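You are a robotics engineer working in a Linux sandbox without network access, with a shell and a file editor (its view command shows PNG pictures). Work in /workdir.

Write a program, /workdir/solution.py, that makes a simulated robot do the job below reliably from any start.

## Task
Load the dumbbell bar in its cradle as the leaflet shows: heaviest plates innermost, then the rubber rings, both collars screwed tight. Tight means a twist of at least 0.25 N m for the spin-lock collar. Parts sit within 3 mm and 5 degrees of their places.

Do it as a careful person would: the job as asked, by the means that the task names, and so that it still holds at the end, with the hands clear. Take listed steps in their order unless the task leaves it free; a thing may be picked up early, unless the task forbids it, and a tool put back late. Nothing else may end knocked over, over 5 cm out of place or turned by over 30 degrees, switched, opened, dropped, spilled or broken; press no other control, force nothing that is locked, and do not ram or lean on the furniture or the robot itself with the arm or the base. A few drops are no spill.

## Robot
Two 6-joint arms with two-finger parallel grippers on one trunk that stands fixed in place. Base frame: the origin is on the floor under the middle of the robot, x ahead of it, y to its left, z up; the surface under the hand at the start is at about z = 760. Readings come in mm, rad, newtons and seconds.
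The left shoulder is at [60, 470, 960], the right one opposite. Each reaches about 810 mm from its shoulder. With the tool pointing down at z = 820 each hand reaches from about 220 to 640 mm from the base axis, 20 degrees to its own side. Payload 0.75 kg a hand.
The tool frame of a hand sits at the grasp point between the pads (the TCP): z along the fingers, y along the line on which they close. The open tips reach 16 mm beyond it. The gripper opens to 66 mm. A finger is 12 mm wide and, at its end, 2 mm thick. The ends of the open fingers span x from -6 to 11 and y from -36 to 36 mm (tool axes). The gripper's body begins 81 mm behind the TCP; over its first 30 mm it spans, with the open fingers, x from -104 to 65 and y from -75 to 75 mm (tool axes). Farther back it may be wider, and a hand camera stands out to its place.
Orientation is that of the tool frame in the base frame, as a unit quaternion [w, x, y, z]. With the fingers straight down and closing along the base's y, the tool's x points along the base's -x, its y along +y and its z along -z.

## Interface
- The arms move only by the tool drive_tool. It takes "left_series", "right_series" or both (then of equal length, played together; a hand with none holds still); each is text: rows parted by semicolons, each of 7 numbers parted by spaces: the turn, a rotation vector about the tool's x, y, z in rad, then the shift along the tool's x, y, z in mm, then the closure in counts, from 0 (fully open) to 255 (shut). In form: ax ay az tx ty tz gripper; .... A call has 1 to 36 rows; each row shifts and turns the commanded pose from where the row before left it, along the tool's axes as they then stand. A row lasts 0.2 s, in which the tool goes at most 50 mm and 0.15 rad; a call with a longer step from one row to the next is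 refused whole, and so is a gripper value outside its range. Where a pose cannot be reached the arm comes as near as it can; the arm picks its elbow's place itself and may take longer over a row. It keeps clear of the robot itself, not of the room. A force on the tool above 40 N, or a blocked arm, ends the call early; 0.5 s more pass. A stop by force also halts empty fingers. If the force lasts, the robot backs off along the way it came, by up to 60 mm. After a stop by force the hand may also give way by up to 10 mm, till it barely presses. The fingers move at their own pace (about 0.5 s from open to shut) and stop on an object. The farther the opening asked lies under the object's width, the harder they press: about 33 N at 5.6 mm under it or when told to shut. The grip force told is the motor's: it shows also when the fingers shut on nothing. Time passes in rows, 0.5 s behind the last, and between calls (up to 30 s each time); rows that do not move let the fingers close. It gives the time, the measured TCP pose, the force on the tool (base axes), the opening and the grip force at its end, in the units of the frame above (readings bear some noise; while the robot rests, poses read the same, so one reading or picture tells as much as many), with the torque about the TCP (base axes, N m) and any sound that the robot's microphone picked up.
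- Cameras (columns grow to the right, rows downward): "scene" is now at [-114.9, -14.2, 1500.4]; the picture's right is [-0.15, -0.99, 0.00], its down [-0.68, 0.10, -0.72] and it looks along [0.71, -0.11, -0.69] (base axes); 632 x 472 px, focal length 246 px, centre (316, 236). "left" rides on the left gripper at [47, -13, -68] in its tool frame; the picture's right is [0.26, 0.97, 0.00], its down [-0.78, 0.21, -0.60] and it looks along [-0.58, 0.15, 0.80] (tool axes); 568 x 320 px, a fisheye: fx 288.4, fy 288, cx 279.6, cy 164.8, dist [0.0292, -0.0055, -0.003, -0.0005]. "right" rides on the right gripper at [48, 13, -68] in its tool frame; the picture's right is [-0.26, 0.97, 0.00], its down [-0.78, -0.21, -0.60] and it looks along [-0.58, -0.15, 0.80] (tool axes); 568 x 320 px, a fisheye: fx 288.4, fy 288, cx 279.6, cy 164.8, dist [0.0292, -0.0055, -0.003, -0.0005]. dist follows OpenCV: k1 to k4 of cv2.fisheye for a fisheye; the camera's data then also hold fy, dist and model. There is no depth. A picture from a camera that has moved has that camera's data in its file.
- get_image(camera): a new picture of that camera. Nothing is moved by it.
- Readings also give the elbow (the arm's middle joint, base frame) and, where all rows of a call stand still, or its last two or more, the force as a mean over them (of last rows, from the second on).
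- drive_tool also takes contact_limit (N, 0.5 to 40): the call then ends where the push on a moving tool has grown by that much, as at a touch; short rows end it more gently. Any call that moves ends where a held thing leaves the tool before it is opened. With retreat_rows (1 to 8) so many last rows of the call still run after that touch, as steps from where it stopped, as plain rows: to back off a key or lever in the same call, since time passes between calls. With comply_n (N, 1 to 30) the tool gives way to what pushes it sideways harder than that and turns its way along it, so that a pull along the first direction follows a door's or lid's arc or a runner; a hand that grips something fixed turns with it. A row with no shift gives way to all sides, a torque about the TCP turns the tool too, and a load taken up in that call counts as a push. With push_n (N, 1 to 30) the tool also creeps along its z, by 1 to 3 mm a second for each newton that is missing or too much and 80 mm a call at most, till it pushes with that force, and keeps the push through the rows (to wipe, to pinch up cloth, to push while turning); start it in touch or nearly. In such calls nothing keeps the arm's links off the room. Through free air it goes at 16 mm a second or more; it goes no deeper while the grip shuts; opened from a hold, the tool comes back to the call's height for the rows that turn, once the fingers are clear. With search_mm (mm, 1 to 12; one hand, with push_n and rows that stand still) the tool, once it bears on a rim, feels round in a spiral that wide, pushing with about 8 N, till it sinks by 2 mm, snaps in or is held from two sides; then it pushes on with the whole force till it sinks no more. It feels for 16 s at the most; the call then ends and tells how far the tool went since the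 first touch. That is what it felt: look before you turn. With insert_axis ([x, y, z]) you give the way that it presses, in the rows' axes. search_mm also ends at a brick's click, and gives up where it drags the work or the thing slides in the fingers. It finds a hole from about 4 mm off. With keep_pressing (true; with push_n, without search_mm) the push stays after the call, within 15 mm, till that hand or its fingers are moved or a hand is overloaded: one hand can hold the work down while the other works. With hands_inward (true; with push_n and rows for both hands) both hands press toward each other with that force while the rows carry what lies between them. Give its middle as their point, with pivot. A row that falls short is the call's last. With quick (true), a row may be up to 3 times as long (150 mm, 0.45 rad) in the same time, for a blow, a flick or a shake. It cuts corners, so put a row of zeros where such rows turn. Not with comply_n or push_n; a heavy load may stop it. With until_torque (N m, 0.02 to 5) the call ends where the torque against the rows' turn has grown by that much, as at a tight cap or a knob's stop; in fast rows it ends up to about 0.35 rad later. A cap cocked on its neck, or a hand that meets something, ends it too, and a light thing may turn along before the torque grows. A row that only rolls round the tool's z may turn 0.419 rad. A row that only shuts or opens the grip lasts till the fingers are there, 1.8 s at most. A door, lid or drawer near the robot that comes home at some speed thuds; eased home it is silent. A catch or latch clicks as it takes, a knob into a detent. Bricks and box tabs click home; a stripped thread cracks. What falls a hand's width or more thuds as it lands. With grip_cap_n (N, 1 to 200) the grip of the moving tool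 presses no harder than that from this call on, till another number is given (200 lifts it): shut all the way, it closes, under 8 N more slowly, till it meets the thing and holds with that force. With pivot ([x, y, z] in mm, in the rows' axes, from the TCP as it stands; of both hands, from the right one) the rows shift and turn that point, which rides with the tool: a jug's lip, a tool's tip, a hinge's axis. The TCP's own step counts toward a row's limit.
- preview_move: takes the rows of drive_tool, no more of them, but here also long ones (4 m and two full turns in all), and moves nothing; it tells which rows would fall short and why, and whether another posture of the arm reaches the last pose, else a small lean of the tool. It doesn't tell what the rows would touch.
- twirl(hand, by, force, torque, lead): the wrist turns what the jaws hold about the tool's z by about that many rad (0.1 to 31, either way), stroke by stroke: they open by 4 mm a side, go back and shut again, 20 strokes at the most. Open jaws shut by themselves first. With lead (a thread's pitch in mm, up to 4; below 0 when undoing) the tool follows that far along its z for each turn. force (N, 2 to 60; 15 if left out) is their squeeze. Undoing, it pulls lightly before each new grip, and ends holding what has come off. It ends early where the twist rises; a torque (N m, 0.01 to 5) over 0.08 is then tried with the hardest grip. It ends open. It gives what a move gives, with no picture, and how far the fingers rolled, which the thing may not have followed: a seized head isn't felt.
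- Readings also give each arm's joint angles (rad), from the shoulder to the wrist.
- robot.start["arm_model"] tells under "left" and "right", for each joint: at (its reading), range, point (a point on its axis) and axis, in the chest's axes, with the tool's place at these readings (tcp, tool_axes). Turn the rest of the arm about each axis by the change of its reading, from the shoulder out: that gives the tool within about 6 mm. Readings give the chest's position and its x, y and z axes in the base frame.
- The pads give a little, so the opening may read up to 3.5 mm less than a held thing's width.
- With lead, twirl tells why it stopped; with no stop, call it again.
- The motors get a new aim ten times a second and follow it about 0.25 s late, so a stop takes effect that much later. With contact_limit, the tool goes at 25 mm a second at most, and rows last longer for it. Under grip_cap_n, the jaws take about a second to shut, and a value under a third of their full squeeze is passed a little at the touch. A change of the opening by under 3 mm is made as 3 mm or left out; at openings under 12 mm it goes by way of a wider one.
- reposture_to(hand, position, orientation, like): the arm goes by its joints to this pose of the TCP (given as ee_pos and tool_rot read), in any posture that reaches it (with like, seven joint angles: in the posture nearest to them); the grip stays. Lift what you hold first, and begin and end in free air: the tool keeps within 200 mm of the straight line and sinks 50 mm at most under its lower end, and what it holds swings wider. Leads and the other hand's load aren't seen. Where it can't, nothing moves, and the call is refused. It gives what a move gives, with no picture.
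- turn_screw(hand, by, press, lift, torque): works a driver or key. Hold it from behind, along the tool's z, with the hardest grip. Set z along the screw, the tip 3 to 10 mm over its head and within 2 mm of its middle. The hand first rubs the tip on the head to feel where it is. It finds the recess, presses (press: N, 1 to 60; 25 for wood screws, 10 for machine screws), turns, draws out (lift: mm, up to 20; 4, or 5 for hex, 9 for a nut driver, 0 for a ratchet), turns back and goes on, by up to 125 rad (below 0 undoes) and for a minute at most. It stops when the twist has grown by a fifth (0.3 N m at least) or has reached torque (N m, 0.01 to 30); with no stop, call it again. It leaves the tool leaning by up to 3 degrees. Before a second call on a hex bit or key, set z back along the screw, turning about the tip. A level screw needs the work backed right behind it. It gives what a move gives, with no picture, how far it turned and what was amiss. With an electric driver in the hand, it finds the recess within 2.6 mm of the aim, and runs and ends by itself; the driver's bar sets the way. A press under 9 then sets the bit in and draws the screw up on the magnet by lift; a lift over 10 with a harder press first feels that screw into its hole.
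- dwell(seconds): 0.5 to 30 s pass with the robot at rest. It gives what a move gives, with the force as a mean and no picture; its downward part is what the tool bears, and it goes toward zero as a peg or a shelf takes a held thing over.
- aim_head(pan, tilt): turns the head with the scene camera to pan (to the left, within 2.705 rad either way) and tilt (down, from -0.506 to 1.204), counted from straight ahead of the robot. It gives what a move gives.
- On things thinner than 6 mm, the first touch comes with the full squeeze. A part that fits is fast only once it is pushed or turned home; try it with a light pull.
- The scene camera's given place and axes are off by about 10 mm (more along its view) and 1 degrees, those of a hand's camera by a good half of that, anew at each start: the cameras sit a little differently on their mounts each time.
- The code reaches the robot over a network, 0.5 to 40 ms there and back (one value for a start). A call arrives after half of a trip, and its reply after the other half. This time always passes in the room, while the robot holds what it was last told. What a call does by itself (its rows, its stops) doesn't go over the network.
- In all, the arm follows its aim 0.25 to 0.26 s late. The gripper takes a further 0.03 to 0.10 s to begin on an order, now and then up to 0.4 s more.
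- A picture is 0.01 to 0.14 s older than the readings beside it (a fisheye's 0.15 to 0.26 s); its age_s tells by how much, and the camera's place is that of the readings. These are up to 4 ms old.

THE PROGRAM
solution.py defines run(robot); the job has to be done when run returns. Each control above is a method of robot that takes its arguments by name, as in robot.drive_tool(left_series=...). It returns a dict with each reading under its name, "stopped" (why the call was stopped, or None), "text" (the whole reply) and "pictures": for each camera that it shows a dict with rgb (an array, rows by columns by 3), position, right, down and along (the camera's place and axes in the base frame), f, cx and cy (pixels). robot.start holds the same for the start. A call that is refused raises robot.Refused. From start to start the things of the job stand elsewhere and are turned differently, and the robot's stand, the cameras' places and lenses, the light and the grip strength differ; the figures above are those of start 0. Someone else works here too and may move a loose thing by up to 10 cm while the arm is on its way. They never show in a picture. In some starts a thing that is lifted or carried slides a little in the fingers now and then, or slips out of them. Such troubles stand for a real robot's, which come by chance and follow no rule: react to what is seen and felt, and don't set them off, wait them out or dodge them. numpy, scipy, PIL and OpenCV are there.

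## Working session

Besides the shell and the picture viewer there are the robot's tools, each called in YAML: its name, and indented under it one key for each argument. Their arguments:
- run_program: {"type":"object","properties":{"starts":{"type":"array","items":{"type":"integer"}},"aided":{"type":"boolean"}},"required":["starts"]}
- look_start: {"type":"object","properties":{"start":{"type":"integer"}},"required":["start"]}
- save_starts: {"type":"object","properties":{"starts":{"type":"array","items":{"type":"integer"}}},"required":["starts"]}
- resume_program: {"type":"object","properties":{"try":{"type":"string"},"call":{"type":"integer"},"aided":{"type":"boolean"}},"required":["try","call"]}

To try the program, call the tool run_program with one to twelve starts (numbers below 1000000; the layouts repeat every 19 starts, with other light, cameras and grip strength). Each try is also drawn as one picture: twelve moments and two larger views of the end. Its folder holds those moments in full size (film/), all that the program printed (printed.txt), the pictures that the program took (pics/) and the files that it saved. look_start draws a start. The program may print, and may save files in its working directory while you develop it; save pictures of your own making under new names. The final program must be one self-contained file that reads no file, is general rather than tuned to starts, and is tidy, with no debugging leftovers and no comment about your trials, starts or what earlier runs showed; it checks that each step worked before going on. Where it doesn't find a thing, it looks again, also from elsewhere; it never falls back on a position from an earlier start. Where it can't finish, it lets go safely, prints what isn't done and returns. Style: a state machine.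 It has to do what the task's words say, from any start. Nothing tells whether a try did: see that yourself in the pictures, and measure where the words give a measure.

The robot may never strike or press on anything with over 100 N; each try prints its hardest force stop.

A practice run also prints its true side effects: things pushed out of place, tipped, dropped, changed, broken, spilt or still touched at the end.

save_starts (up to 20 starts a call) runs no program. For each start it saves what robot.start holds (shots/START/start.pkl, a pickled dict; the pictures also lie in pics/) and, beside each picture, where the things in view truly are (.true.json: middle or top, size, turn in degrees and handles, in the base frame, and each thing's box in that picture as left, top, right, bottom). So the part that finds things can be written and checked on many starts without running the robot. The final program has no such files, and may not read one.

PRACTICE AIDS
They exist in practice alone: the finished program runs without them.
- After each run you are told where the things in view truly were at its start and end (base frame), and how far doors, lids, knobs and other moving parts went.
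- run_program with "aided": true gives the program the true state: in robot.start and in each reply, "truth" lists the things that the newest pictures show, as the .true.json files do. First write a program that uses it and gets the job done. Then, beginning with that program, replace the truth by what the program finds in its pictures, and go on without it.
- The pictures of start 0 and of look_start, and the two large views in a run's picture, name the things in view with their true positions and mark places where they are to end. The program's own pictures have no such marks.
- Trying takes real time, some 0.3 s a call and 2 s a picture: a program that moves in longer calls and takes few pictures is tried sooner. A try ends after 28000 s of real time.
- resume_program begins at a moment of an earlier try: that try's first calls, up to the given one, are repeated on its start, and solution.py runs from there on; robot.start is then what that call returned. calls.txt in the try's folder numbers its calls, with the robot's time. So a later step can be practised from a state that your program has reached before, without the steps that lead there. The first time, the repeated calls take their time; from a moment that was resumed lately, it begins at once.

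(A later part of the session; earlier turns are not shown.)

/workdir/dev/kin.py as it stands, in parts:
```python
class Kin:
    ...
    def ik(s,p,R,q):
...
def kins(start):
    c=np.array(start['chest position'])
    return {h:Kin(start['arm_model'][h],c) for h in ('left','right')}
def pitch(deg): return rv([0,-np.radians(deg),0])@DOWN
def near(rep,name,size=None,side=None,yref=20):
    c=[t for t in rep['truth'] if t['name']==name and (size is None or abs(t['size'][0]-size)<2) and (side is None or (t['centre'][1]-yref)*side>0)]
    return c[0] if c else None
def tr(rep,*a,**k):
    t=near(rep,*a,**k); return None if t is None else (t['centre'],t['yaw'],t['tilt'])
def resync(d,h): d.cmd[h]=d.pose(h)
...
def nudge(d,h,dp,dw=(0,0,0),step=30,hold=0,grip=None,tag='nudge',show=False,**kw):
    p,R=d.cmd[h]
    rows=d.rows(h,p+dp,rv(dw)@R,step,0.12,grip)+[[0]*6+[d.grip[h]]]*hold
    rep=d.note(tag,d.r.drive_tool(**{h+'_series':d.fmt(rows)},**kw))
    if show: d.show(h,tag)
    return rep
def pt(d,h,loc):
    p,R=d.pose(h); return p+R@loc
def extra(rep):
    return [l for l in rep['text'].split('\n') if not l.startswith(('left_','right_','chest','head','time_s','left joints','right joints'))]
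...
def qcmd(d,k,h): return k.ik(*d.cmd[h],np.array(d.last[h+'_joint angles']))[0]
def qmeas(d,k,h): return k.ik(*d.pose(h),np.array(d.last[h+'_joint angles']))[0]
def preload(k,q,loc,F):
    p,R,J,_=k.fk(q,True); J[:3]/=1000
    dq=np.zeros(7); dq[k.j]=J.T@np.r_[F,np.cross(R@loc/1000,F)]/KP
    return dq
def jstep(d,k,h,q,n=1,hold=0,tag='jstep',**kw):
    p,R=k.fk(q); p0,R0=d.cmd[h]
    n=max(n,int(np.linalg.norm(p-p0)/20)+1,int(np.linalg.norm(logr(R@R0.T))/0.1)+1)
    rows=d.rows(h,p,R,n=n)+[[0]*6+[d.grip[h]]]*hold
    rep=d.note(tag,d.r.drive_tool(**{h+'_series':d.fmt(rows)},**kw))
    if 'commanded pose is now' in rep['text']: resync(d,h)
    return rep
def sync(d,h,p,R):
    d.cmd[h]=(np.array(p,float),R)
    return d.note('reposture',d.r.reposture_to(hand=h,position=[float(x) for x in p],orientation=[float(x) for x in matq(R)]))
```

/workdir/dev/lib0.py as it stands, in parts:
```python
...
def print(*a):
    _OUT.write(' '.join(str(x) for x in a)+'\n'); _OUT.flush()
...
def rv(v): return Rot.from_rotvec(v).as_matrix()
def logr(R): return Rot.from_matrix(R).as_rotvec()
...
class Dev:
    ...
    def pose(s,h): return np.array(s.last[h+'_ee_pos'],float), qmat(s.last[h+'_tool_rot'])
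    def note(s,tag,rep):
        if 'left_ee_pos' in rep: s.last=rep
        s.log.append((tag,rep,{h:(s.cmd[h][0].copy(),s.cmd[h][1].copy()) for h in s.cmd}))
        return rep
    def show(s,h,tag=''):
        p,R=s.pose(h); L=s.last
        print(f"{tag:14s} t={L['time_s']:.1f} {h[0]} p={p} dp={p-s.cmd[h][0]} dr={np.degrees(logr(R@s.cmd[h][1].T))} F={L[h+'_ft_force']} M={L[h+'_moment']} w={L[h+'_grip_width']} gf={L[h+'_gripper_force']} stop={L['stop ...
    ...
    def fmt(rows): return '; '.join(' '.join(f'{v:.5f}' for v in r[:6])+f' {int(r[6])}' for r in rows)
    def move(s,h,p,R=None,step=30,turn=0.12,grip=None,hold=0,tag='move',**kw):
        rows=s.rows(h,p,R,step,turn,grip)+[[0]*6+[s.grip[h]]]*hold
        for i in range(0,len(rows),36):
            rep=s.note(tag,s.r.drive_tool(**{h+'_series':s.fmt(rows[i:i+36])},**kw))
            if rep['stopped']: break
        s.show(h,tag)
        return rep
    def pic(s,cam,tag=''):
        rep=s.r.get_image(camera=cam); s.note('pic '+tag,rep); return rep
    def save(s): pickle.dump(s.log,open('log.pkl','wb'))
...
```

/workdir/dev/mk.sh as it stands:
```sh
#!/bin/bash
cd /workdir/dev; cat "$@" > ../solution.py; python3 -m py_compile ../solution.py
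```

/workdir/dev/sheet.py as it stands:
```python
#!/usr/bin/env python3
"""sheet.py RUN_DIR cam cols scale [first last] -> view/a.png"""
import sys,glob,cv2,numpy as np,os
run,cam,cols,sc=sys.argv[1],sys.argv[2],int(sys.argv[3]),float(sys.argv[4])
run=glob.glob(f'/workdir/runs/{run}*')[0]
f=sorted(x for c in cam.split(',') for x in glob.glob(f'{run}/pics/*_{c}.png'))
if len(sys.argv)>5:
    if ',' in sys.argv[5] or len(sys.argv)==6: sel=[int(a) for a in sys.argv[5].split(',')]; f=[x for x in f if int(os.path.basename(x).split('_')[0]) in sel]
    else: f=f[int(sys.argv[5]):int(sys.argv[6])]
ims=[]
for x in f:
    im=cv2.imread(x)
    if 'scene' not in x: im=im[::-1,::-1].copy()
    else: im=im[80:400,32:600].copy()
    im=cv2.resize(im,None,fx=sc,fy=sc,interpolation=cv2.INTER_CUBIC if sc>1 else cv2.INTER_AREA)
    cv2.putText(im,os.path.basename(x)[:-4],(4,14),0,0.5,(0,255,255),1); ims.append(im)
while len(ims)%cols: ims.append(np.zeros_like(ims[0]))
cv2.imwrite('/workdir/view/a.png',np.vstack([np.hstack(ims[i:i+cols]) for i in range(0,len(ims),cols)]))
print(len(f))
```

```bash
cd /workdir/runs/007_start0; grep -v '^move' out.txt | sed 's/\.0,/,/g; s/\.0]/]/g' | cut -c1-160 | awk '/===/{n=0}{n++; if(n<=3||n%2==0||/back/)print}'
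```

```text
sync           t=1.9 r p=[ 333.8 -293.4  999.1] dp=[-1.2  1.6 -5.9] dr=[-0.58  1.17 -0.06] F=[4, 5, 1.9] M=[-0.04, 0.11, -0.11] w=65.9 gf=0.2 stop=None
[]
every row is in reach
=== off (0, 0) loc [ 9.31 -2.56 33.82] err [-0.69  0.4  -0.87]
eq [  2.54  -8.91   0.   -30.3   -4.88   3.18   0.02]
   f 2 [ 523.58 -130.12  850.35] ([524, -130, 850], 37, 91) ([525, 20, 850], -90, 0) 
   f 3 [ 522.66 -125.31  850.46] ([523, -125, 850], 41, 91) ([525, 20, 850], -90, 0) 
   f 4 [ 523.02 -113.4   850.68] ([523, -113, 850], 38, 91) ([525, 20, 850], -90, 0) 
   back 1 [ 535.87 -151.72  844.81] ([536, -152, 844], -94, 89) ([525, 20, 850], -90, 1) 
=== off (1.5, 0) loc [ 9.31 -2.53 33.86] err [ 0.35 -0.27 -0.03]
eq [  2.98  -8.92   0.   -31.16  -4.35   2.63   2.26]
   f 2 [ 523.97 -127.78  850.15] ([524, -128, 850], 63, 91) ([524, 20, 850], -90, 0) 
   f 3 [ 523.14 -120.74  850.26] ([523, -121, 850], 62, 91) ([524, 20, 850], -90, 0) 
   back 1 [ 537.09 -152.63  845.09] ([538, -152, 845], -141, 90) ([525, 20, 850], -89, 5) 
=== off (0, 1.5) loc [ 9.19 -2.47 33.85] err [ 0.53 -0.21  0.37]
eq [  2.97  -8.8    0.   -31.4   -4.     3.6   -2.56]
   f 2 [ 524.02 -131.27  850.76] ([524, -131, 850], 69, 91) ([525, 20, 850], -90, 5) 
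   f 3 [ 524.52 -130.77  850.86] ([524, -131, 850], 68, 91) ([525, 20, 850], -90, 5) 
   f 4 [ 523.31 -125.74  850.86] ([523, -126, 850], 53, 91) ([524, 20, 850], -90, 3) 
   f 5 [ 523.28 -114.01  850.78] ([523, -114, 850], 59, 91) ([524, 20, 850], -90, 3) 
   back 1 [ 535.82 -156.65  844.08] ([536, -157, 844], -122, 89) ([525, 20, 850], -90, 6) 
=== off (-1.5, 0) loc [ 9.38 -2.33 34.05] err [-0.26  0.46  0.15]
eq [  2.08 -11.49   0.   -26.15  -8.27  -0.53   5.23]
   f 2 [ 522.4  -131.31  850.06] ([522, -131, 850], 84, 91) ([524, 20, 850], -90, 5) 
   f 3 [ 523.2  -130.54  850.05] ([523, -131, 850], 82, 91) ([524, 20, 850], -90, 5) 
   f 4 [ 523.1  -126.43  850.36] ([523, -127, 850], 71, 91) ([524, 20, 850], -90, 4) 
   f 5 [ 523.5  -116.43  850.43] ([523, -116, 850], 64, 91) ([524, 20, 850], -90, 4) 
   back 1 [ 532.01 -157.14  842.35] ([532, -157, 842], -149, 89) ([524, 20, 850], -90, 6) 
=== off (0, -1.5) loc [ 9.37 -2.57 33.97] err [-0.14 -0.61  0.64]
eq [  2.1   -8.85   0.   -32.62  -2.92   2.76  -1.98]
   f 2 [ 523.13 -127.22  849.77] ([523, -127, 850], 67, 91) ([524, 20, 850], -90, 5) 
   f 3 [ 522.86 -119.54  849.8 ] ([523, -119, 850], 66, 91) ([524, 20, 850], -90, 4) 
   back 2 [ 535.1  -158.65  840.88] ([535, -159, 841], -137, 89) ([525, 20, 850], -90, 9) 
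=== off (3, 0) loc [ 9.35 -2.45 33.81] err [ 0.73 -0.56 -0.28]
eq [  2.63  -9.31   0.   -36.64   2.4    8.81  -9.63]
   f 2 [ 524.22 -125.46  850.83] ([525, -125, 851], 67, 91) ([525, 20, 850], -90, 8) 
   f 3 [ 524.39 -116.82  851.04] ([524, -117, 851], 67, 91) ([525, 20, 850], -90, 8) 
   back 1 [ 538.85 -157.59  843.47] ([539, -157, 843], -140, 89) ([525, 20, 850], -90, 10) 
=== off (0, 3) loc [ 9.48 -2.66 33.95] err [-0.84  0.21  0.03]
eq [ -0.19  -9.23   0.   -37.4    6.67   7.53 -12.83]
   f 2 [ 524.06 -131.62  851.92] ([524, -131, 852], 95, 91) ([525, 20, 850], -90, 10) 
   f 3 [ 524.68 -130.69  851.3 ] ([525, -131, 851], 114, 90) ([525, 20, 850], -90, 10) 
   f 4 [ 524.67 -129.99  851.2 ] ([525, -130, 851], 128, 90) ([525, 20, 850], -90, 10) 
   f 5 [ 523.19 -119.01  851.18] ([523, -119, 851], 113, 91) ([524, 20, 850], -90, 10) 
   back 1 [ 536.32 -155.05  845.  ] ([536, -155, 845], -158, 89) ([525, 20, 850], -90, 15) 
=== off (-3, 0) loc [ 9.74 -2.23 33.99] err [-0.78 -0.43  0.38]
eq [  5.14  -7.85   0.   -39.44  -1.97  11.46  -1.22]
   f 2 [ 521.51 -131.56  850.67] ([522, -132, 851], 124, 91) ([524, 20, 850], -90, 11) 
   f 3 [ 522.98 -129.96  850.19] ([523, -130, 850], 121, 91) ([524, 20, 850], -90, 11) 
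   f 4 [ 522.73 -120.42  850.93] ([523, -121, 851], 108, 91) ([524, 20, 850], -90, 11) 
   back 1 [ 532.69 -156.12  842.49] ([533, -156, 842], -160, 89) ([525, 20, 850], -90, 16) 
=== off (0, -3) loc [ 9.57 -2.33 33.86] err [-0.33 -0.14  0.2 ]
eq [  3.03 -12.48   0.   -35.54   0.69   8.59  -6.5 ]
   f 2 [ 524.54 -130.13  848.91] ([524, -130, 849], 120, 91) ([525, 20, 850], -90, 16) 
   f 3 [ 525.23 -129.8   849.11] ([525, -130, 849], 124, 91) ([525, 20, 850], -90, 16) 
   f 4 [ 522.65 -112.12  850.18] ([523, -112, 850], 86, 91) ([524, 20, 850], -90, 12) 
   back 1 [ 532.91 -145.88  846.01] ([533, -146, 845], -157, 90) ([525, 20, 850], -90, 17) 
```

```bash
cd /workdir/dev
cat >> kin.py <<'EOF'
def fork(side,lean):
    a=np.radians(lean); z=np.array([0,-side*np.sin(a),-np.cos(a)]); x=np.array([0,-side*np.cos(a),np.sin(a)])
    return np.column_stack([x,np.cross(z,x),z])
def goto(d,h,p,R,n=2,step=15,hold=0,grip=None):
    for i in range(n):
        pm,Rm=d.pose(h); pc,Rc=d.cmd[h]
        rows=d.rows(h,pc+p-pm,R@Rm.T@Rc,step,0.12,grip)+[[0]*6+[d.grip[h]]]*hold
        rep=d.note('goto',d.r.drive_tool(**{h+'_series':d.fmt(rows)}))
        if 'commanded pose is now' in rep['text'] or 'out of reach' in rep['text']: resync(d,h); print('!!',extra(rep))
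EOF
cat > e6.py <<'EOF'
def run(robot):
    d=Dev(robot); h='right'; K=kins(robot.start); k=K[h]
    col=lambda: tr(d.last,'spin-lock collar',None,-1)
    try:
        sync(d,h,[330,-280,1020],pitch(20))
        for i in range(3):
            d.move(h,[330,-200,1020],rv([0,0,0.3])@pitch(20),step=40,turn=.149); d.move(h,[410,-200,1020],rv([0.3,0,0])@pitch(20),step=40,turn=.149);d.move(h,[330,-280,1020],pitch(20),step=40,turn=.149)
        sync(d,h,[330,-280,1020],pitch(20)); d.show(h,'sync')
        # take the yellow and red plates out of the way, onto the bar
        for D,dz,yend in ((128,44,-52),(93,32,-92)):
            R=pitch(35)
            C=np.array(near(robot.start,'change plate',D,-1)['centre'])
            d.move(h,C+[-30,0,130],R,hold=2,grip=110); d.pic(h)
            goto(d,h,C+[-8,0,dz],R,n=1,step=12); d.pic(h)
            d.move(h,d.cmd[h][0],R,grip=255,hold=4)
            d.move(h,d.cmd[h][0]+[8,4,130],R,step=15,hold=3); d.pic(h)
            d.move(h,[517,-200,980],R); d.pic('scene')
            d.move(h,[517,-175,870+dz],R,step=10)
            nudge(d,h,[0,0,0],logr(R@d.pose(h)[1].T))
            T=np.array([525.,0,850.5]); locs=[]
            for y in (-165,-157,-150,-144,-139,-135):
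                p,Rm=d.pose(h); locs.append(Rm.T@(np.array(tr(d.last,'change plate',D,-1)[0])-p)); loc=np.mean(locs,0)
                T[1]=y; nudge(d,h,T-pt(d,h,loc),step=5)
                if y in (-157,-144): d.pic(h)
            print('=== loc',loc,'err',pt(d,h,loc)-T)
            eq=qcmd(d,k,h)-qmeas(d,k,h); R0=d.pose(h)[1]; print('eq',eq*1000); f=2
            for i in range(25):
                y0=pt(d,h,loc)[1]; T[1]=max(y0,-133)
                q,_=k.ik(T-R0@loc,R0,d.last[h+'_joint angles'])
                jstep(d,k,h,q+eq+preload(k,q,loc,np.array([0,f,0.])))
                print('   f',f,pt(d,h,loc),tr(d.last,'change plate',D,-1),tr(d.last,'dumbbell bar'),tr(d.last,'loading cradle')[0],d.last['stopped'] or '')
                if pt(d,h,loc)[1]<y0+3: f+=1
                if pt(d,h,loc)[1]>yend or f>7: break
            d.pic(h)
            q=qmeas(d,k,h); jstep(d,k,h,q+eq*0.5)
            nudge(d,h,[0,0,0],grip=200,hold=4,show=True); print('released',tr(d.last,'change plate',D,-1),tr(d.last,'dumbbell bar')); d.pic(h)
            nudge(d,h,-70*R[:,2],step=12,show=True); print('left',tr(d.last,'change plate',D,-1),tr(d.last,'dumbbell bar')); d.pic(h)
            d.move(h,[450,-200,1000],R)
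        Rf=fork(-1,50)
        d.move(h,[525,-160,960],Rf,grip=115); d.pic(h)
        goto(d,h,np.array([525,-150,862.]),Rf); d.pic(h)
        for y in range(-130,-75,8):
            goto(d,h,np.array([525,y,860.]),Rf,n=1,step=4); d.show(h,'fork'); print(tr(d.last,'change plate',93,-1),tr(d.last,'dumbbell bar'),tr(d.last,'loading cradle')[0])
        d.pic(h)
        goto(d,h,np.array([525,-160,900.]),Rf,n=1); d.pic(h)
        d.move(h,[450,-250,1000],Rf,grip=0); d.pic(h)
        print(col())
    finally: d.save()
EOF
./mk.sh lib0.py kin.py e6.py
```

```text
(no output)
```

run_program:
  starts: [0]
  aided: true

```text
start 0: the program ran to its end; ended at 107 s after 114 calls; force stops 0; side effects: none; picture: runs/008_start0/film.png
truly, at the start (base frame, mm): change plate middle [348.0, 327.0, 815.0], turned 88.0 degrees; change plate middle [348.0, 235.0, 833.0], turned 87.0 degrees; rubber ring middle [349.0, 189.0, 794.0], turned 88.0 degrees; change plate middle [349.0, 143.0, 803.0], turned 88.0 degrees; change plate middle [349.0, 97.0, 825.0], turned 87.0 degrees; change plate middle [355.0, -65.0, 825.0], turned 172.0 degrees; rubber ring middle [355.0, -111.0, 794.0], turned 172.0 degrees; change plate middle [355.0, -157.0, 803.0], turned 172.0 degrees; change plate middle [355.0, -203.0, 833.0], turned 170.0 degrees; change plate middle [355.0, -295.0, 815.0], turned 172.0 degrees; spin-lock collar middle [348.0, 281.0, 796.0], turned -89.0 degrees; spin-lock collar middle [355.0, -249.0, 796.0], turned -91.0 degrees; plate holder middle [358.0, -180.0, 797.0], turned -90.0 degrees; dumbbell bar middle [525.0, 20.0, 850.0], turned -90.0 degrees; plate holder middle [352.0, 212.0, 797.0], turned -90.0 degrees; loading cradle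 middle [525.0, 20.0, 812.0], turned -90.0 degrees
truly, at the end (base frame, mm): change plate middle [348.0, 327.0, 815.0], turned 88.0 degrees; change plate middle [348.0, 235.0, 833.0], turned 87.0 degrees; rubber ring middle [349.0, 189.0, 794.0], turned 88.0 degrees; change plate middle [349.0, 143.0, 803.0], turned 88.0 degrees; change plate middle [349.0, 97.0, 825.0], turned 87.0 degrees; change plate middle [354.0, -70.0, 826.0], turned -178.0 degrees; rubber ring middle [354.0, -116.0, 794.0], turned -176.0 degrees; change plate middle [354.0, -162.0, 804.0], turned -180.0 degrees; change plate middle [525.0, -59.0, 849.0], turned -7.0 degrees; change plate middle [525.0, -69.0, 849.0], turned -5.0 degrees; spin-lock collar middle [348.0, 281.0, 796.0], turned -89.0 degrees; spin-lock collar middle [354.0, -253.0, 796.0], turned -92.0 degrees; table box left latch middle [637.0, -377.0, 879.0], turned to 148.0 degrees (shut 0.0, open 150.0); plate holder middle [357.0, -185.0, 797.0], turned -90.0 degrees; dumbbell bar middle [524.0, 21.0, 850.0], turned -90.0 degrees; loading cradle middle [525.0, 20.0, 812.0], turned -90.0 degrees
truly, parts that move: table box left latch turns from 0 (shut) to 150 (open) degrees: 148 at the start, 148 to 148 on the way, 148 at the end
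```

```bash
cd /workdir/runs/008_start0; sed 's/\.0,/,/g; s/\.0]/]/g' out.txt | awk 'NR<=10 && (NR%3==0||NR==10) || (NR>10 && !/^move/)' | cut -c1-170; ../../dev/sheet.py 008 right 4 0.8 1 30
```

```text
move           t=5.1 r p=[ 330.4 -278.9 1014.7] dp=[ 0.4  1.1 -5.3] dr=[-0.17  0.77 -0.38] F=[5.4, 4.2, 1.3] M=[0.19, -0.04, 0.06] w=65.9 gf=0.0 stop=None
move           t=8.5 r p=[ 331.8 -278.6 1012.3] dp=[ 1.8  1.4 -7.7] dr=[ 0.02  0.66 -0.11] F=[5.6, 4.1, 0.1] M=[0.18, -0.08, 0.07] w=65.9 gf=0.1 stop=None
move           t=12.1 r p=[ 331.5 -278.5 1014.8] dp=[ 1.5  1.5 -5.2] dr=[-0.23  0.89 -0.04] F=[4.5, 3.2, 0.9] M=[0.14, -0.05, 0.03] w=65.9 gf=0.1 stop=None
sync           t=12.8 r p=[ 331.1 -279.8 1014.2] dp=[ 1.1  0.2 -5.8] dr=[-0.45  0.89 -0.08] F=[4.1, 4.2, 1.2] M=[0.12, -0.01, 0] w=65.9 gf=0.1 stop=None
=== loc [16.95 -2.11 42.96] err [ 0.62 -1.19 -0.36]
eq [  4.77 -22.32   0.   -29.15 -10.59  -3.11   2.53]
   f 2 [ 523.33 -130.4   851.21] ([524, -130, 851], 125, 91) ([525, 20, 850], -90, 0) [525, 20, 812] 
   f 2 [ 522.82 -127.11  850.52] ([523, -127, 850], 112, 91) ([525, 20, 850], -90, 0) [525, 20, 812] 
   f 2 [ 522.81 -122.92  850.84] ([523, -123, 850], 102, 91) ([525, 20, 850], -90, 0) [525, 20, 812] 
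   f 2 [ 523.22 -118.03  850.67] ([523, -118, 850], 102, 91) ([525, 20, 850], -90, 0) [525, 20, 812] 
   f 2 [ 522.83 -113.84  850.72] ([523, -114, 850], 109, 91) ([525, 20, 850], -90, 0) [525, 20, 812] 
   f 2 [ 522.95 -108.95  850.95] ([523, -109, 850], 107, 91) ([525, 20, 850], -90, 0) [525, 20, 812] 
   f 2 [ 523.05 -103.85  850.75] ([523, -104, 850], 108, 91) ([525, 20, 850], -90, 0) [525, 20, 812] 
   f 2 [522.94 -99.94 850.55] ([523, -100, 850], 110, 91) ([525, 20, 850], -90, 0) [525, 20, 812] 
   f 2 [522.94 -96.04 850.75] ([523, -96, 850], 109, 91) ([525, 20, 850], -90, 0) [525, 20, 812] 
   f 2 [522.64 -92.24 850.55] ([523, -92, 850], 110, 91) ([525, 20, 850], -90, 0) [525, 20, 812] 
   f 2 [522.74 -88.34 850.55] ([523, -88, 850], 109, 91) ([525, 20, 850], -90, 0) [525, 20, 812] 
   f 2 [522.75 -82.75 850.45] ([523, -82, 850], 106, 91) ([525, 20, 850], -90, 0) [525, 20, 812] 
   f 2 [522.94 -78.44 850.54] ([523, -78, 850], 111, 91) ([525, 20, 850], -90, 0) [525, 20, 812] 
   f 2 [522.74 -73.94 850.65] ([523, -73, 850], 112, 91) ([525, 20, 850], -90, 0) [525, 20, 812] 
   f 2 [522.94 -69.74 850.44] ([523, -69, 850], 113, 91) ([525, 20, 850], -90, 0) [525, 20, 812] 
   f 2 [522.74 -64.44 850.74] ([523, -64, 850], 113, 91) ([525, 20, 850], -90, 0) [525, 20, 812] 
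   f 2 [523.04 -60.61 850.36] ([523, -60, 850], 125, 91) ([525, 20, 850], -90, 0) [525, 20, 812] 
   f 2 [524.1  -60.38 849.86] ([524, -60, 849], 164, 90) ([525, 20, 850], -90, 0) [525, 20, 812] 
   f 3 [524.2  -60.36 849.95] ([524, -60, 849], 180, 90) ([525, 20, 850], -90, 0) [525, 20, 812] 
   f 4 [524.12 -60.36 849.93] ([524, -60, 849], 180, 90) ([525, 20, 850], -90, 0) [525, 20, 812] 
   f 5 [524.71 -59.28 850.04] ([525, -59, 849], 180, 90) ([525, 21, 850], -90, 0) [525, 20, 812] 
   f 6 [524.72 -59.18 850.12] ([525, -59, 849], 180, 90) ([525, 21, 850], -90, 0) [525, 20, 812] 
   f 7 [524.83 -59.18 850.12] ([525, -59, 849], 180, 90) ([525, 21, 850], -90, 0) [525, 20, 812] 
nudge          t=51.6 r p=[514.3 -56.1 894.8] dp=[ -2.59  -3.78 -12.93] dr=[-0.88  1.09 -0.38] F=[3.1, 3.3, -0.1] M=[-0.09, 0.11, -0.12] w=14.0 gf=0.0 stop=None
released ([524, -59, 849], 180, 90) ([525, 21, 850], -90, 0)
nudge          t=53.3 r p=[477.7 -53.  942.2] dp=[  0.96  -0.68 -22.87] dr=[-1.78  1.2   0.17] F=[7.4, 9.9, -0.9] M=[0.1, -0.11, 0.13] w=14.0 gf=0.0 stop=None
left ([524, -59, 849], 180, 90) ([525, 21, 850], -90, 0)
=== loc [13.56 -2.26 35.67] err [-0.47  0.07 -0.27]
eq [  2.46 -14.4    0.   -26.11  -6.02   1.33   0.92]
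   f 2 [ 523.45 -129.32  850.61] ([524, -129, 851], 54, 91) ([525, 21, 850], -90, 0) [525, 20, 812] 
   f 2 [ 523.74 -126.19  850.32] ([524, -126, 850], 55, 91) ([525, 21, 850], -90, 0) [525, 20, 812] 
   f 2 [ 523.75 -122.12  850.21] ([524, -122, 850], 53, 91) ([525, 21, 850], -90, 0) [525, 20, 812] 
   f 2 [ 523.45 -118.9   850.22] ([524, -119, 850], 51, 91) ([525, 21, 850], -90, 0) [525, 20, 812] 
   f 2 [ 523.62 -114.89  850.24] ([524, -115, 850], 51, 91) ([525, 21, 850], -90, 0) [525, 20, 812] 
   f 2 [ 523.52 -110.52  850.43] ([524, -110, 850], 51, 91) ([525, 21, 850], -90, 0) [525, 20, 812] 
   f 2 [ 523.31 -107.79  850.14] ([524, -108, 850], 50, 91) ([525, 21, 850], -90, 0) [525, 20, 812] 
   f 3 [ 523.28 -103.71  850.45] ([524, -104, 850], 48, 91) ([525, 21, 850], -90, 0) [525, 20, 812] 
   f 3 [523.38 -98.59 850.45] ([524, -98, 850], 47, 91) ([525, 21, 850], -90, 0) [525, 20, 812] 
   f 3 [523.28 -93.29 850.45] ([524, -93, 850], 47, 91) ([525, 21, 850], -90, 0) [525, 20, 812] 
   f 3 [523.11 -89.19 850.43] ([524, -89, 850], 42, 90) ([525, 21, 850], -90, 0) [525, 20, 812] 
nudge          t=85.4 r p=[515.2 -87.3 886.5] dp=[ -1.36  -3.92 -10.13] dr=[-0.68  0.62 -0.31] F=[3.5, 3.5, 1.9] M=[-0.06, 0.11, -0.08] w=13.7 gf=0.1 stop=None
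released ([524, -90, 849], 4, 90) ([525, 21, 850], -90, 0)
nudge          t=87.2 r p=[477.2 -84.6 932.3] dp=[  0.79  -1.22 -21.67] dr=[-1.62  1.34 -0.  ] F=[7.2, 8.9, -1.1] M=[0.11, -0.12, 0.1] w=14.0 gf=0.1 stop=None
left ([524, -90, 849], 4, 90) ([525, 21, 850], -90, 0)
fork           t=97.3 r p=[ 521.2 -131.5  856.1] dp=[ -5.1  -4.8 -10.2] dr=[-0.68  1.3   0.07] F=[-6.9, -3.4, 2.2] M=[-0.05, 0.06, 0.17] w=36.0 gf=0.1 stop=None
([524, -90, 849], 4, 90) ([525, 21, 850], -90, 0) [525, 20, 812]
fork           t=98.4 r p=[ 524.4 -119.6  858.8] dp=[ -5.7  -2.4 -11.4] dr=[-0.74  1.17  0.54] F=[-5, -4, 1.8] M=[-0.05, 0.14, 0.19] w=36.4 gf=1.4 stop=None
([524, -90, 849], 3, 90) ([525, 21, 850], -90, 0) [525, 20, 812]
fork           t=99.3 r p=[ 524.2 -114.5  859.7] dp=[ -6.5  -2.9 -11.7] dr=[-0.82  1.07  0.58] F=[-9.2, -4.4, 1.6] M=[0, 0.13, 0.22] w=36.4 gf=0.8 stop=None
([524, -90, 849], 2, 90) ([525, 21, 850], -90, 0) [525, 20, 812]
fork           t=100.4 r p=[ 524.4 -106.   859.6] dp=[ -7.1  -2.9 -12.1] dr=[-0.88  1.21  0.47] F=[-10.9, -5.3, 1.9] M=[0.06, 0.1, 0.06] w=36.4 gf=1.1 stop=None
([524, -87, 849], -12, 90) ([525, 21, 850], -90, 0) [525, 20, 812]
fork           t=101.6 r p=[524.5 -98.3 860.1] dp=[ -7.6  -3.2 -12. ] dr=[-0.94  1.64  0.5 ] F=[-10.3, -5.2, 1.9] M=[0.07, 0.13, 0.12] w=36.4 gf=1.3 stop=None
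([524, -79, 849], 159, 90) ([525, 21, 850], -90, 0) [525, 20, 812]
fork           t=102.7 r p=[524.5 -89.6 859.1] dp=[ -8.1  -2.8 -12.9] dr=[-1.29  1.43  0.56] F=[-12.1, -6.9, 1.5] M=[0.1, 0.17, 0.13] w=36.4 gf=1.4 stop=None
([524, -70, 849], 165, 90) ([525, 21, 850], -90, 0) [525, 20, 812]
fork           t=103.6 r p=[526.7 -88.5 857. ] dp=[ -6.4  -9.3 -15.9] dr=[-1.64  1.29  0.87] F=[-16.8, -12.8, 4.3] M=[-0.11, 0.05, 0.29] w=37.4 gf=4.8 stop=None
([526, -69, 849], 178, 90) ([526, 21, 850], -90, 5) [525, 20, 812]
([354, -253, 796], -92, 90)
21
```

View /workdir/view/a.png

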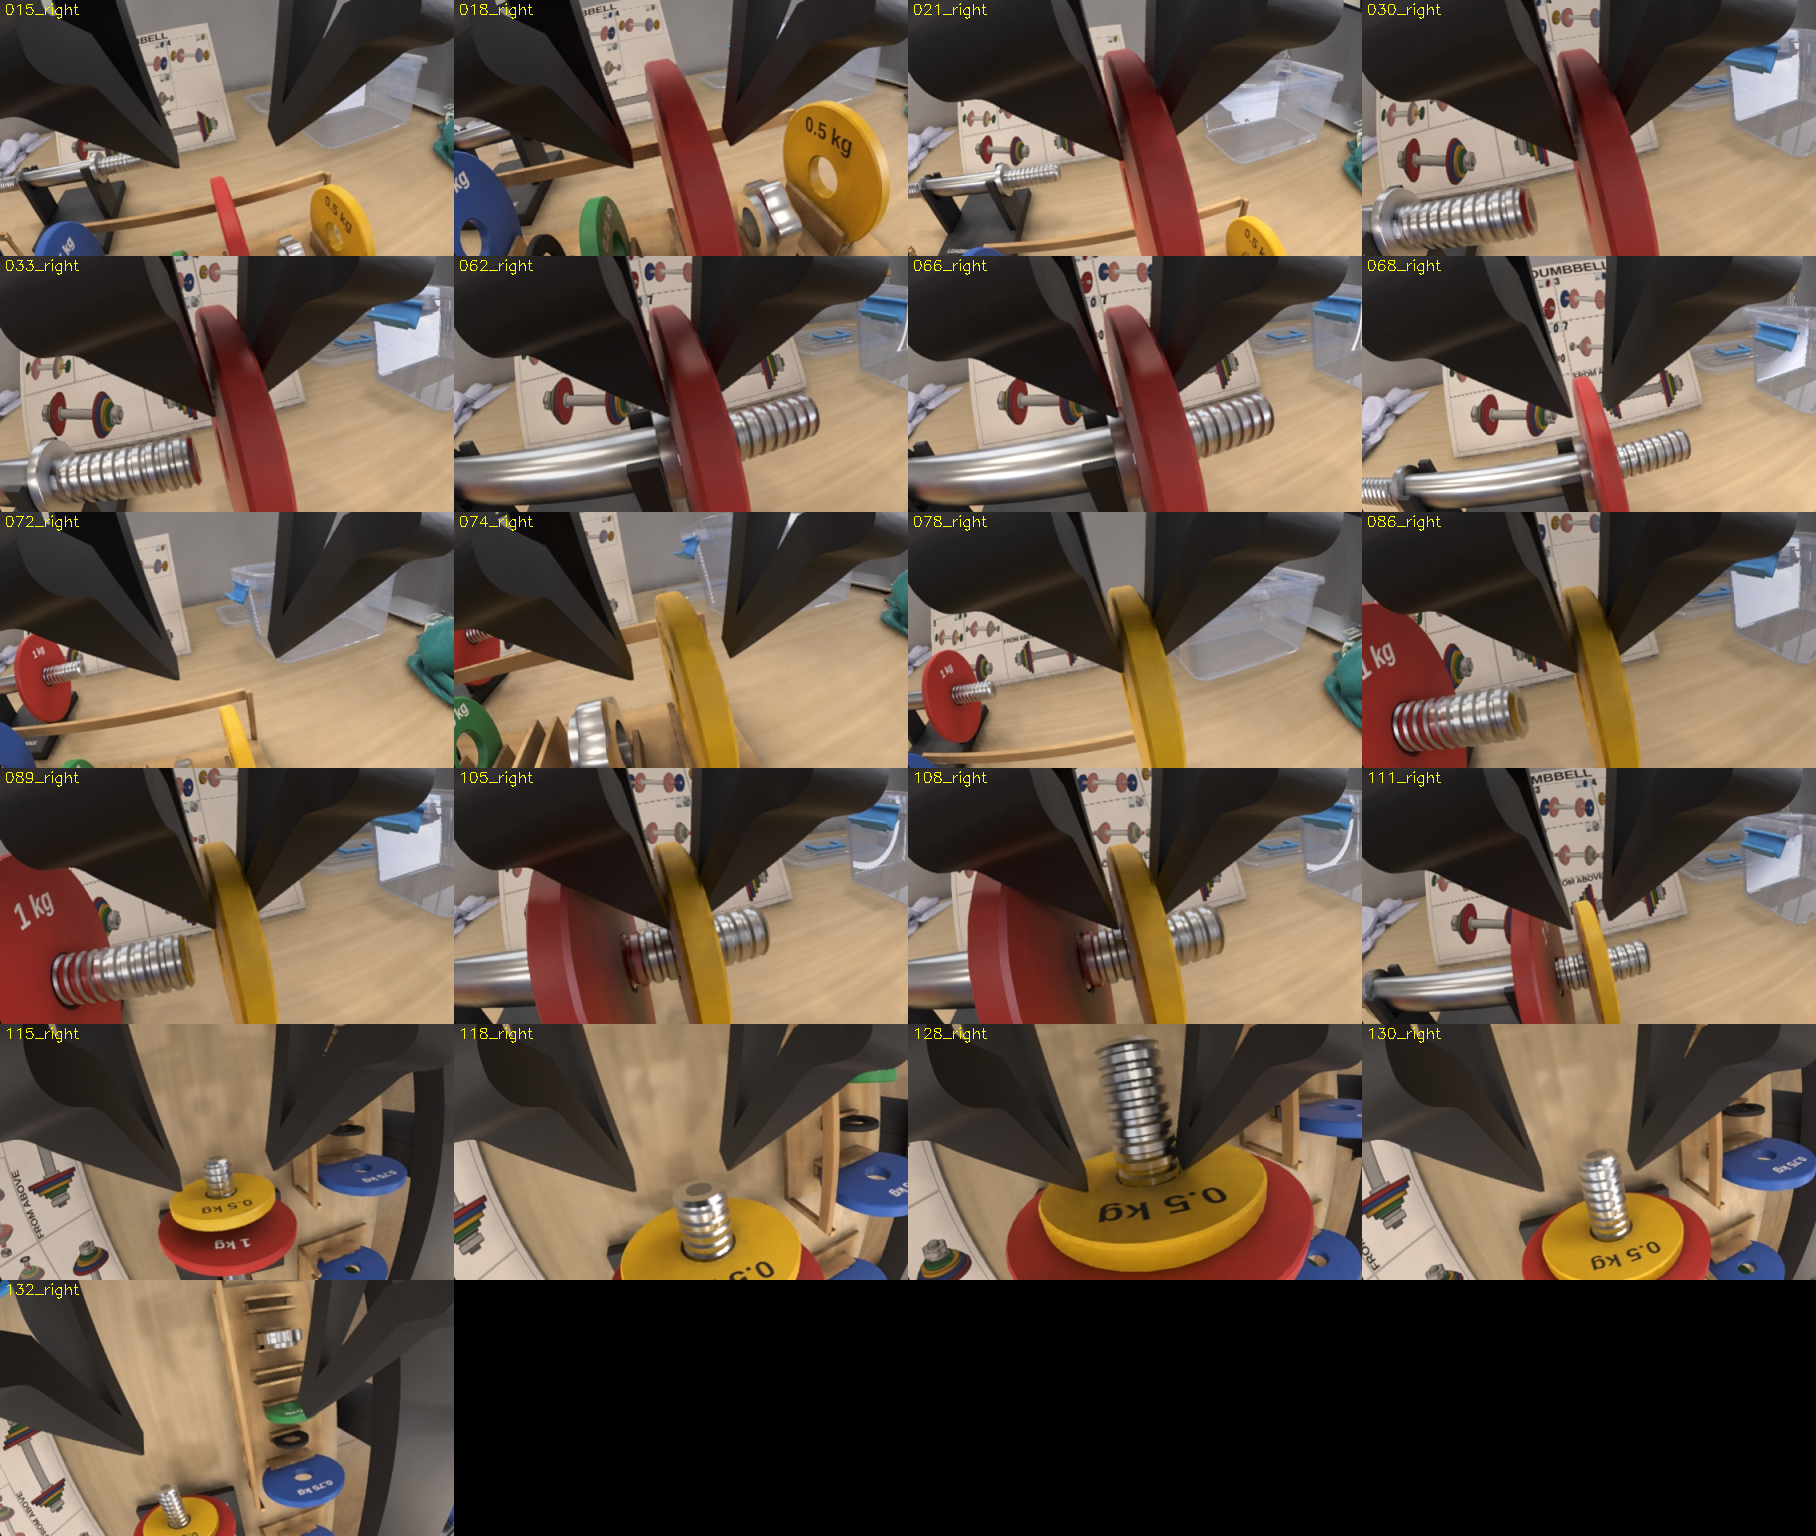

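```bash
cd /workdir/dev
cat > e7.py <<'EOF'
def run(robot):
    d=Dev(robot); h='right'; K=kins(pickle.load(open('/workdir/shots/0/start.pkl','rb'))) if 'arm_model' not in robot.start else kins(robot.start); k=K[h]
    def col():
        t=near(d.last,'spin-lock collar',None,-1); return t['centre'],t['yaw'],t['tilt'],t['foot_top_z']
    bar=lambda: tr(d.last,'dumbbell bar')
    try:
        Rf=fork(-1,35)
        C=np.array(col()[0])
        sync(d,h,C+[0,-50,110],Rf); d.pic(h)
        goto(d,h,C+[0,-30,50],Rf); d.pic(h)
        goto(d,h,C+[0,-14,18],Rf,n=1); goto(d,h,C+[0,-4,2],Rf,n=1); d.show(h,'at'); d.pic(h)
        nudge(d,h,[0,0,0],grip=255,hold=4,show=True); print(col()); d.pic(h)
        nudge(d,h,[0,0,120],step=10,show=True); print(col()); d.pic(h)
        d.move(h,[525,-200,920],Rf); d.pic('scene')
        goto(d,h,np.array([525,-185,870]),Rf,n=1)
        T=np.array([524.5,0,850.]); locs=[]
        for y in (-170,-162,-155,-149,-144,-140):
            p,Rm=d.pose(h); locs.append(Rm.T@(np.array(col()[0])-p)); loc=np.mean(locs,0)
            T[1]=y; nudge(d,h,T-pt(d,h,loc),step=5)
            if y in (-162,-149): d.pic(h)
        print('=== loc',loc,'err',pt(d,h,loc)-T,col())
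        eq=qcmd(d,k,h)-qmeas(d,k,h); R0=d.pose(h)[1]; print('eq',eq*1000); f=2
        for i in range(12):
            y0=pt(d,h,loc)[1]; T[1]=max(y0,-138)
            q,_=k.ik(T-R0@loc,R0,d.last[h+'_joint angles'])
            jstep(d,k,h,q+eq+preload(k,q,loc,np.array([0,f,0.])))
            print('   f',f,pt(d,h,loc),col(),bar(),extra(d.last))
            if pt(d,h,loc)[1]<y0+2: f+=1
            if f>6: break
        d.pic(h)
        for ang in (-10,-20,-30,-40,-30,-20,-10,0,10,20,30,40,50):
            T[1]=pt(d,h,loc)[1]; R1=rv([0,np.radians(ang),0])@R0
            q,ok=k.ik(T-R1@loc,R1,d.last[h+'_joint angles'])
            jstep(d,k,h,q+eq+preload(k,q,loc,np.array([0,5,0.])),n=3)
            print('   a',ang,ok,pt(d,h,loc),col(),bar(),d.last[h+'_moment'],extra(d.last))
        d.pic(h)
    finally: d.save()
EOF
./mk.sh lib0.py kin.py e7.py; tail -2 ../runs/008_start0/calls.txt
```

```text
113 107.1 s drive_tool
114 107.1 s get_image
```

resume_program:
  try: "008_start0"
  call: 114
  aided: true

```text
start 0: the program ran to its end; ended at 150 s after 48 calls; force stops 0; side effects: none; picture: runs/009_start0/film.png
truly, at the start (base frame, mm): change plate middle [348.0, 327.0, 815.0], turned 88.0 degrees; change plate middle [348.0, 235.0, 833.0], turned 87.0 degrees; rubber ring middle [349.0, 189.0, 794.0], turned 88.0 degrees; change plate middle [349.0, 143.0, 803.0], turned 88.0 degrees; change plate middle [349.0, 97.0, 825.0], turned 87.0 degrees; change plate middle [355.0, -65.0, 825.0], turned 172.0 degrees; rubber ring middle [355.0, -111.0, 794.0], turned 172.0 degrees; change plate middle [355.0, -157.0, 803.0], turned 172.0 degrees; change plate middle [355.0, -203.0, 833.0], turned 170.0 degrees; change plate middle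 [355.0, -295.0, 815.0], turned 172.0 degrees; spin-lock collar middle [348.0, 281.0, 796.0], turned -89.0 degrees; spin-lock collar middle [355.0, -249.0, 796.0], turned -91.0 degrees; plate holder middle [358.0, -180.0, 797.0], turned -90.0 degrees; dumbbell bar middle [525.0, 20.0, 850.0], turned -90.0 degrees; plate holder middle [352.0, 212.0, 797.0], turned -90.0 degrees; loading cradle middle [525.0, 20.0, 812.0], turned -90.0 degrees
truly, at the end (base frame, mm): change plate middle [348.0, 327.0, 815.0], turned 88.0 degrees; change plate middle [348.0, 235.0, 833.0], turned 87.0 degrees; rubber ring middle [349.0, 189.0, 794.0], turned 88.0 degrees; change plate middle [349.0, 143.0, 803.0], turned 88.0 degrees; change plate middle [349.0, 97.0, 825.0], turned 87.0 degrees; change plate middle [354.0, -70.0, 826.0], turned -180.0 degrees; rubber ring middle [354.0, -116.0, 794.0], turned -179.0 degrees; change plate middle [354.0, -162.0, 804.0], turned -180.0 degrees; change plate middle [511.0, -67.0, 849.0], turned -6.0 degrees; change plate middle [510.0, -80.0, 849.0], turned -10.0 degrees; spin-lock collar middle [348.0, 281.0, 796.0], turned -89.0 degrees; spin-lock collar middle [506.0, -123.0, 850.0], turned 174.0 degrees; dumbbell bar middle [519.0, 17.0, 850.0], turned -96.0 degrees; loading cradle middle [519.0, 17.0, 812.0], turned -96.0 degrees; plate holder middle [357.0, -185.0, 797.0], turned -90.0 degrees; dumbbell leaflet middle [788.0, -64.0, 893.0], turned -89.0 degrees
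truly, parts that move: table box left latch turns from 0 (shut) to 150 (open) degrees: 148 at the start, 148 to 148 on the way, 148 at the end
```

```bash
cd /workdir/runs/009*; sed 's/\.0,/,/g; s/\.0]/]/g' out.txt | grep -v ^move | cut -c1-170; ../../dev/sheet.py 009 right 3 1 1 30
```

```text
at             t=112.5 r p=[ 353.9 -257.5  797.3] dp=[-5.9 -3.2 -4.1] dr=[-0.56  1.36  0.  ] F=[-4.9, -2, 2.5] M=[0.06, 0.1, 0.18] w=65.9 gf=0.1 stop=None
nudge          t=114.2 r p=[ 354.5 -257.   797.3] dp=[-5.3 -2.7 -4.1] dr=[-0.62  1.    0.31] F=[-2.7, -1.5, 1.4] M=[0.07, 0.11, 0.12] w=49.7 gf=32.6 stop=None
([359, -254, 796], 179, 90, [768, 825])
nudge          t=117.2 r p=[ 353.2 -256.7  907.2] dp=[ -6.6  -2.4 -14.2] dr=[-0.98  2.03  0.3 ] F=[1, 1, -8] M=[-0.03, -0.13, -0.16] w=49.7 gf=33.3 stop=None
([357, -251, 908], 166, 91, [879, 937])
=== loc [4.99 4.17 1.46] err [-0.62 -0.38 -0.25] ([524, -141, 850], 145, 92, [821, 879])
eq [  3.24 -11.78   0.   -11.7    4.72  -5.85  -0.5 ]
   f 2 [ 522.88 -134.78  850.44] ([523, -135, 850], 149, 91, [822, 879]) ([524, 21, 850], -90, 0) []
   f 2 [ 523.68 -132.08  850.04] ([524, -132, 850], 149, 91, [821, 879]) ([524, 21, 850], -90, 0) []
   f 2 [ 523.68 -130.28  850.04] ([524, -130, 850], 149, 91, [821, 879]) ([524, 21, 850], -90, 0) []
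   f 3 [ 523.68 -127.5   850.18] ([524, -128, 850], 144, 92, [822, 879]) ([524, 21, 850], -90, 0) []
   f 3 [ 523.6  -125.21  850.38] ([524, -125, 850], 143, 92, [822, 879]) ([524, 21, 850], -90, 0) []
   f 3 [ 523.8  -123.21  850.17] ([524, -123, 850], 144, 92, [822, 879]) ([524, 21, 850], -90, 0) []
   f 4 [ 522.84 -119.37  850.21] ([523, -119, 850], 179, 90, [821, 878]) ([525, 21, 850], -91, 0) []
   f 4 [ 522.94 -119.36  850.19] ([523, -119, 850], 179, 90, [821, 878]) ([525, 21, 850], -91, 0) []
   f 5 [ 523.15 -119.26  850.16] ([523, -119, 850], 179, 90, [821, 878]) ([525, 21, 850], -91, 0) []
   f 6 [ 523.25 -119.26  850.16] ([523, -119, 850], 179, 90, [821, 878]) ([525, 21, 850], -91, 0) []
   a -10 True [ 523.64 -116.83  849.57] ([524, -119, 849], 7, 91, [820, 879]) ([524, 21, 850], -90, 4) [-0.01, 0.57, 0.29] []
   a -20 True [ 523.3  -112.26  847.34] ([524, -119, 849], 3, 91, [816, 882]) ([524, 22, 851], -90, 13) [-0.14, 0.59, 0.13] []
   a -30 True [ 523.38 -109.17  846.59] ([524, -119, 848], 4, 91, [813, 883]) ([524, 21, 851], -90, 22) [0.07, 0.49, 0.1] []
   a -40 True [ 526.22 -103.64  849.18] ([524, -118, 850], 0, 90, [813, 886]) ([524, 22, 850], -90, 31) [0.07, 0.41, 0.21] []
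   a -30 True [ 524.57 -105.18  846.91] ([524, -118, 850], 0, 90, [815, 885]) ([525, 22, 850], -90, 31) [0.21, -0.13, -0.4] []
   a -20 True [ 524.62 -107.27  845.24] ([524, -118, 850], 0, 90, [818, 882]) ([525, 22, 850], -90, 31) [0.17, -0.17, -0.46] []
   a -10 True [ 524.26 -108.66  844.  ] ([524, -118, 850], -1, 90, [821, 879]) ([525, 22, 850], -90, 31) [0.21, -0.15, -0.41] []
   a 0 True [ 523.92 -109.47  842.94] ([524, -118, 850], 180, 90, [820, 880]) ([525, 22, 850], -90, 31) [0.14, -0.12, -0.43] []
   a 10 True [ 523.63 -110.48  842.08] ([524, -118, 850], 180, 90, [817, 883]) ([525, 22, 850], -90, 31) [-0.1, -0.19, -0.44] []
   a 20 True [ 523.19 -110.77  841.25] ([524, -118, 850], 180, 90, [814, 886]) ([525, 22, 850], -90, 31) [-0.24, -0.25, -0.43] []
   a 30 True [ 523.1  -110.66  840.43] ([525, -118, 850], 180, 90, [813, 887]) ([525, 22, 850], -90, 29) [-0.29, -0.12, -0.37] []
   a 40 False [506.51 -90.96 955.56] ([506, -123, 850], 174, 90, [821, 879]) ([519, 17, 850], -96, 23) [0.02, 0.08, 0.05] ['stopped in row 6 (right hand): the held thing 
   a 50 False [490.46 -84.41 947.76] ([506, -123, 850], 174, 90, [821, 879]) ([519, 17, 850], -96, 23) [-0.05, -0.12, -0.12] []
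9
```

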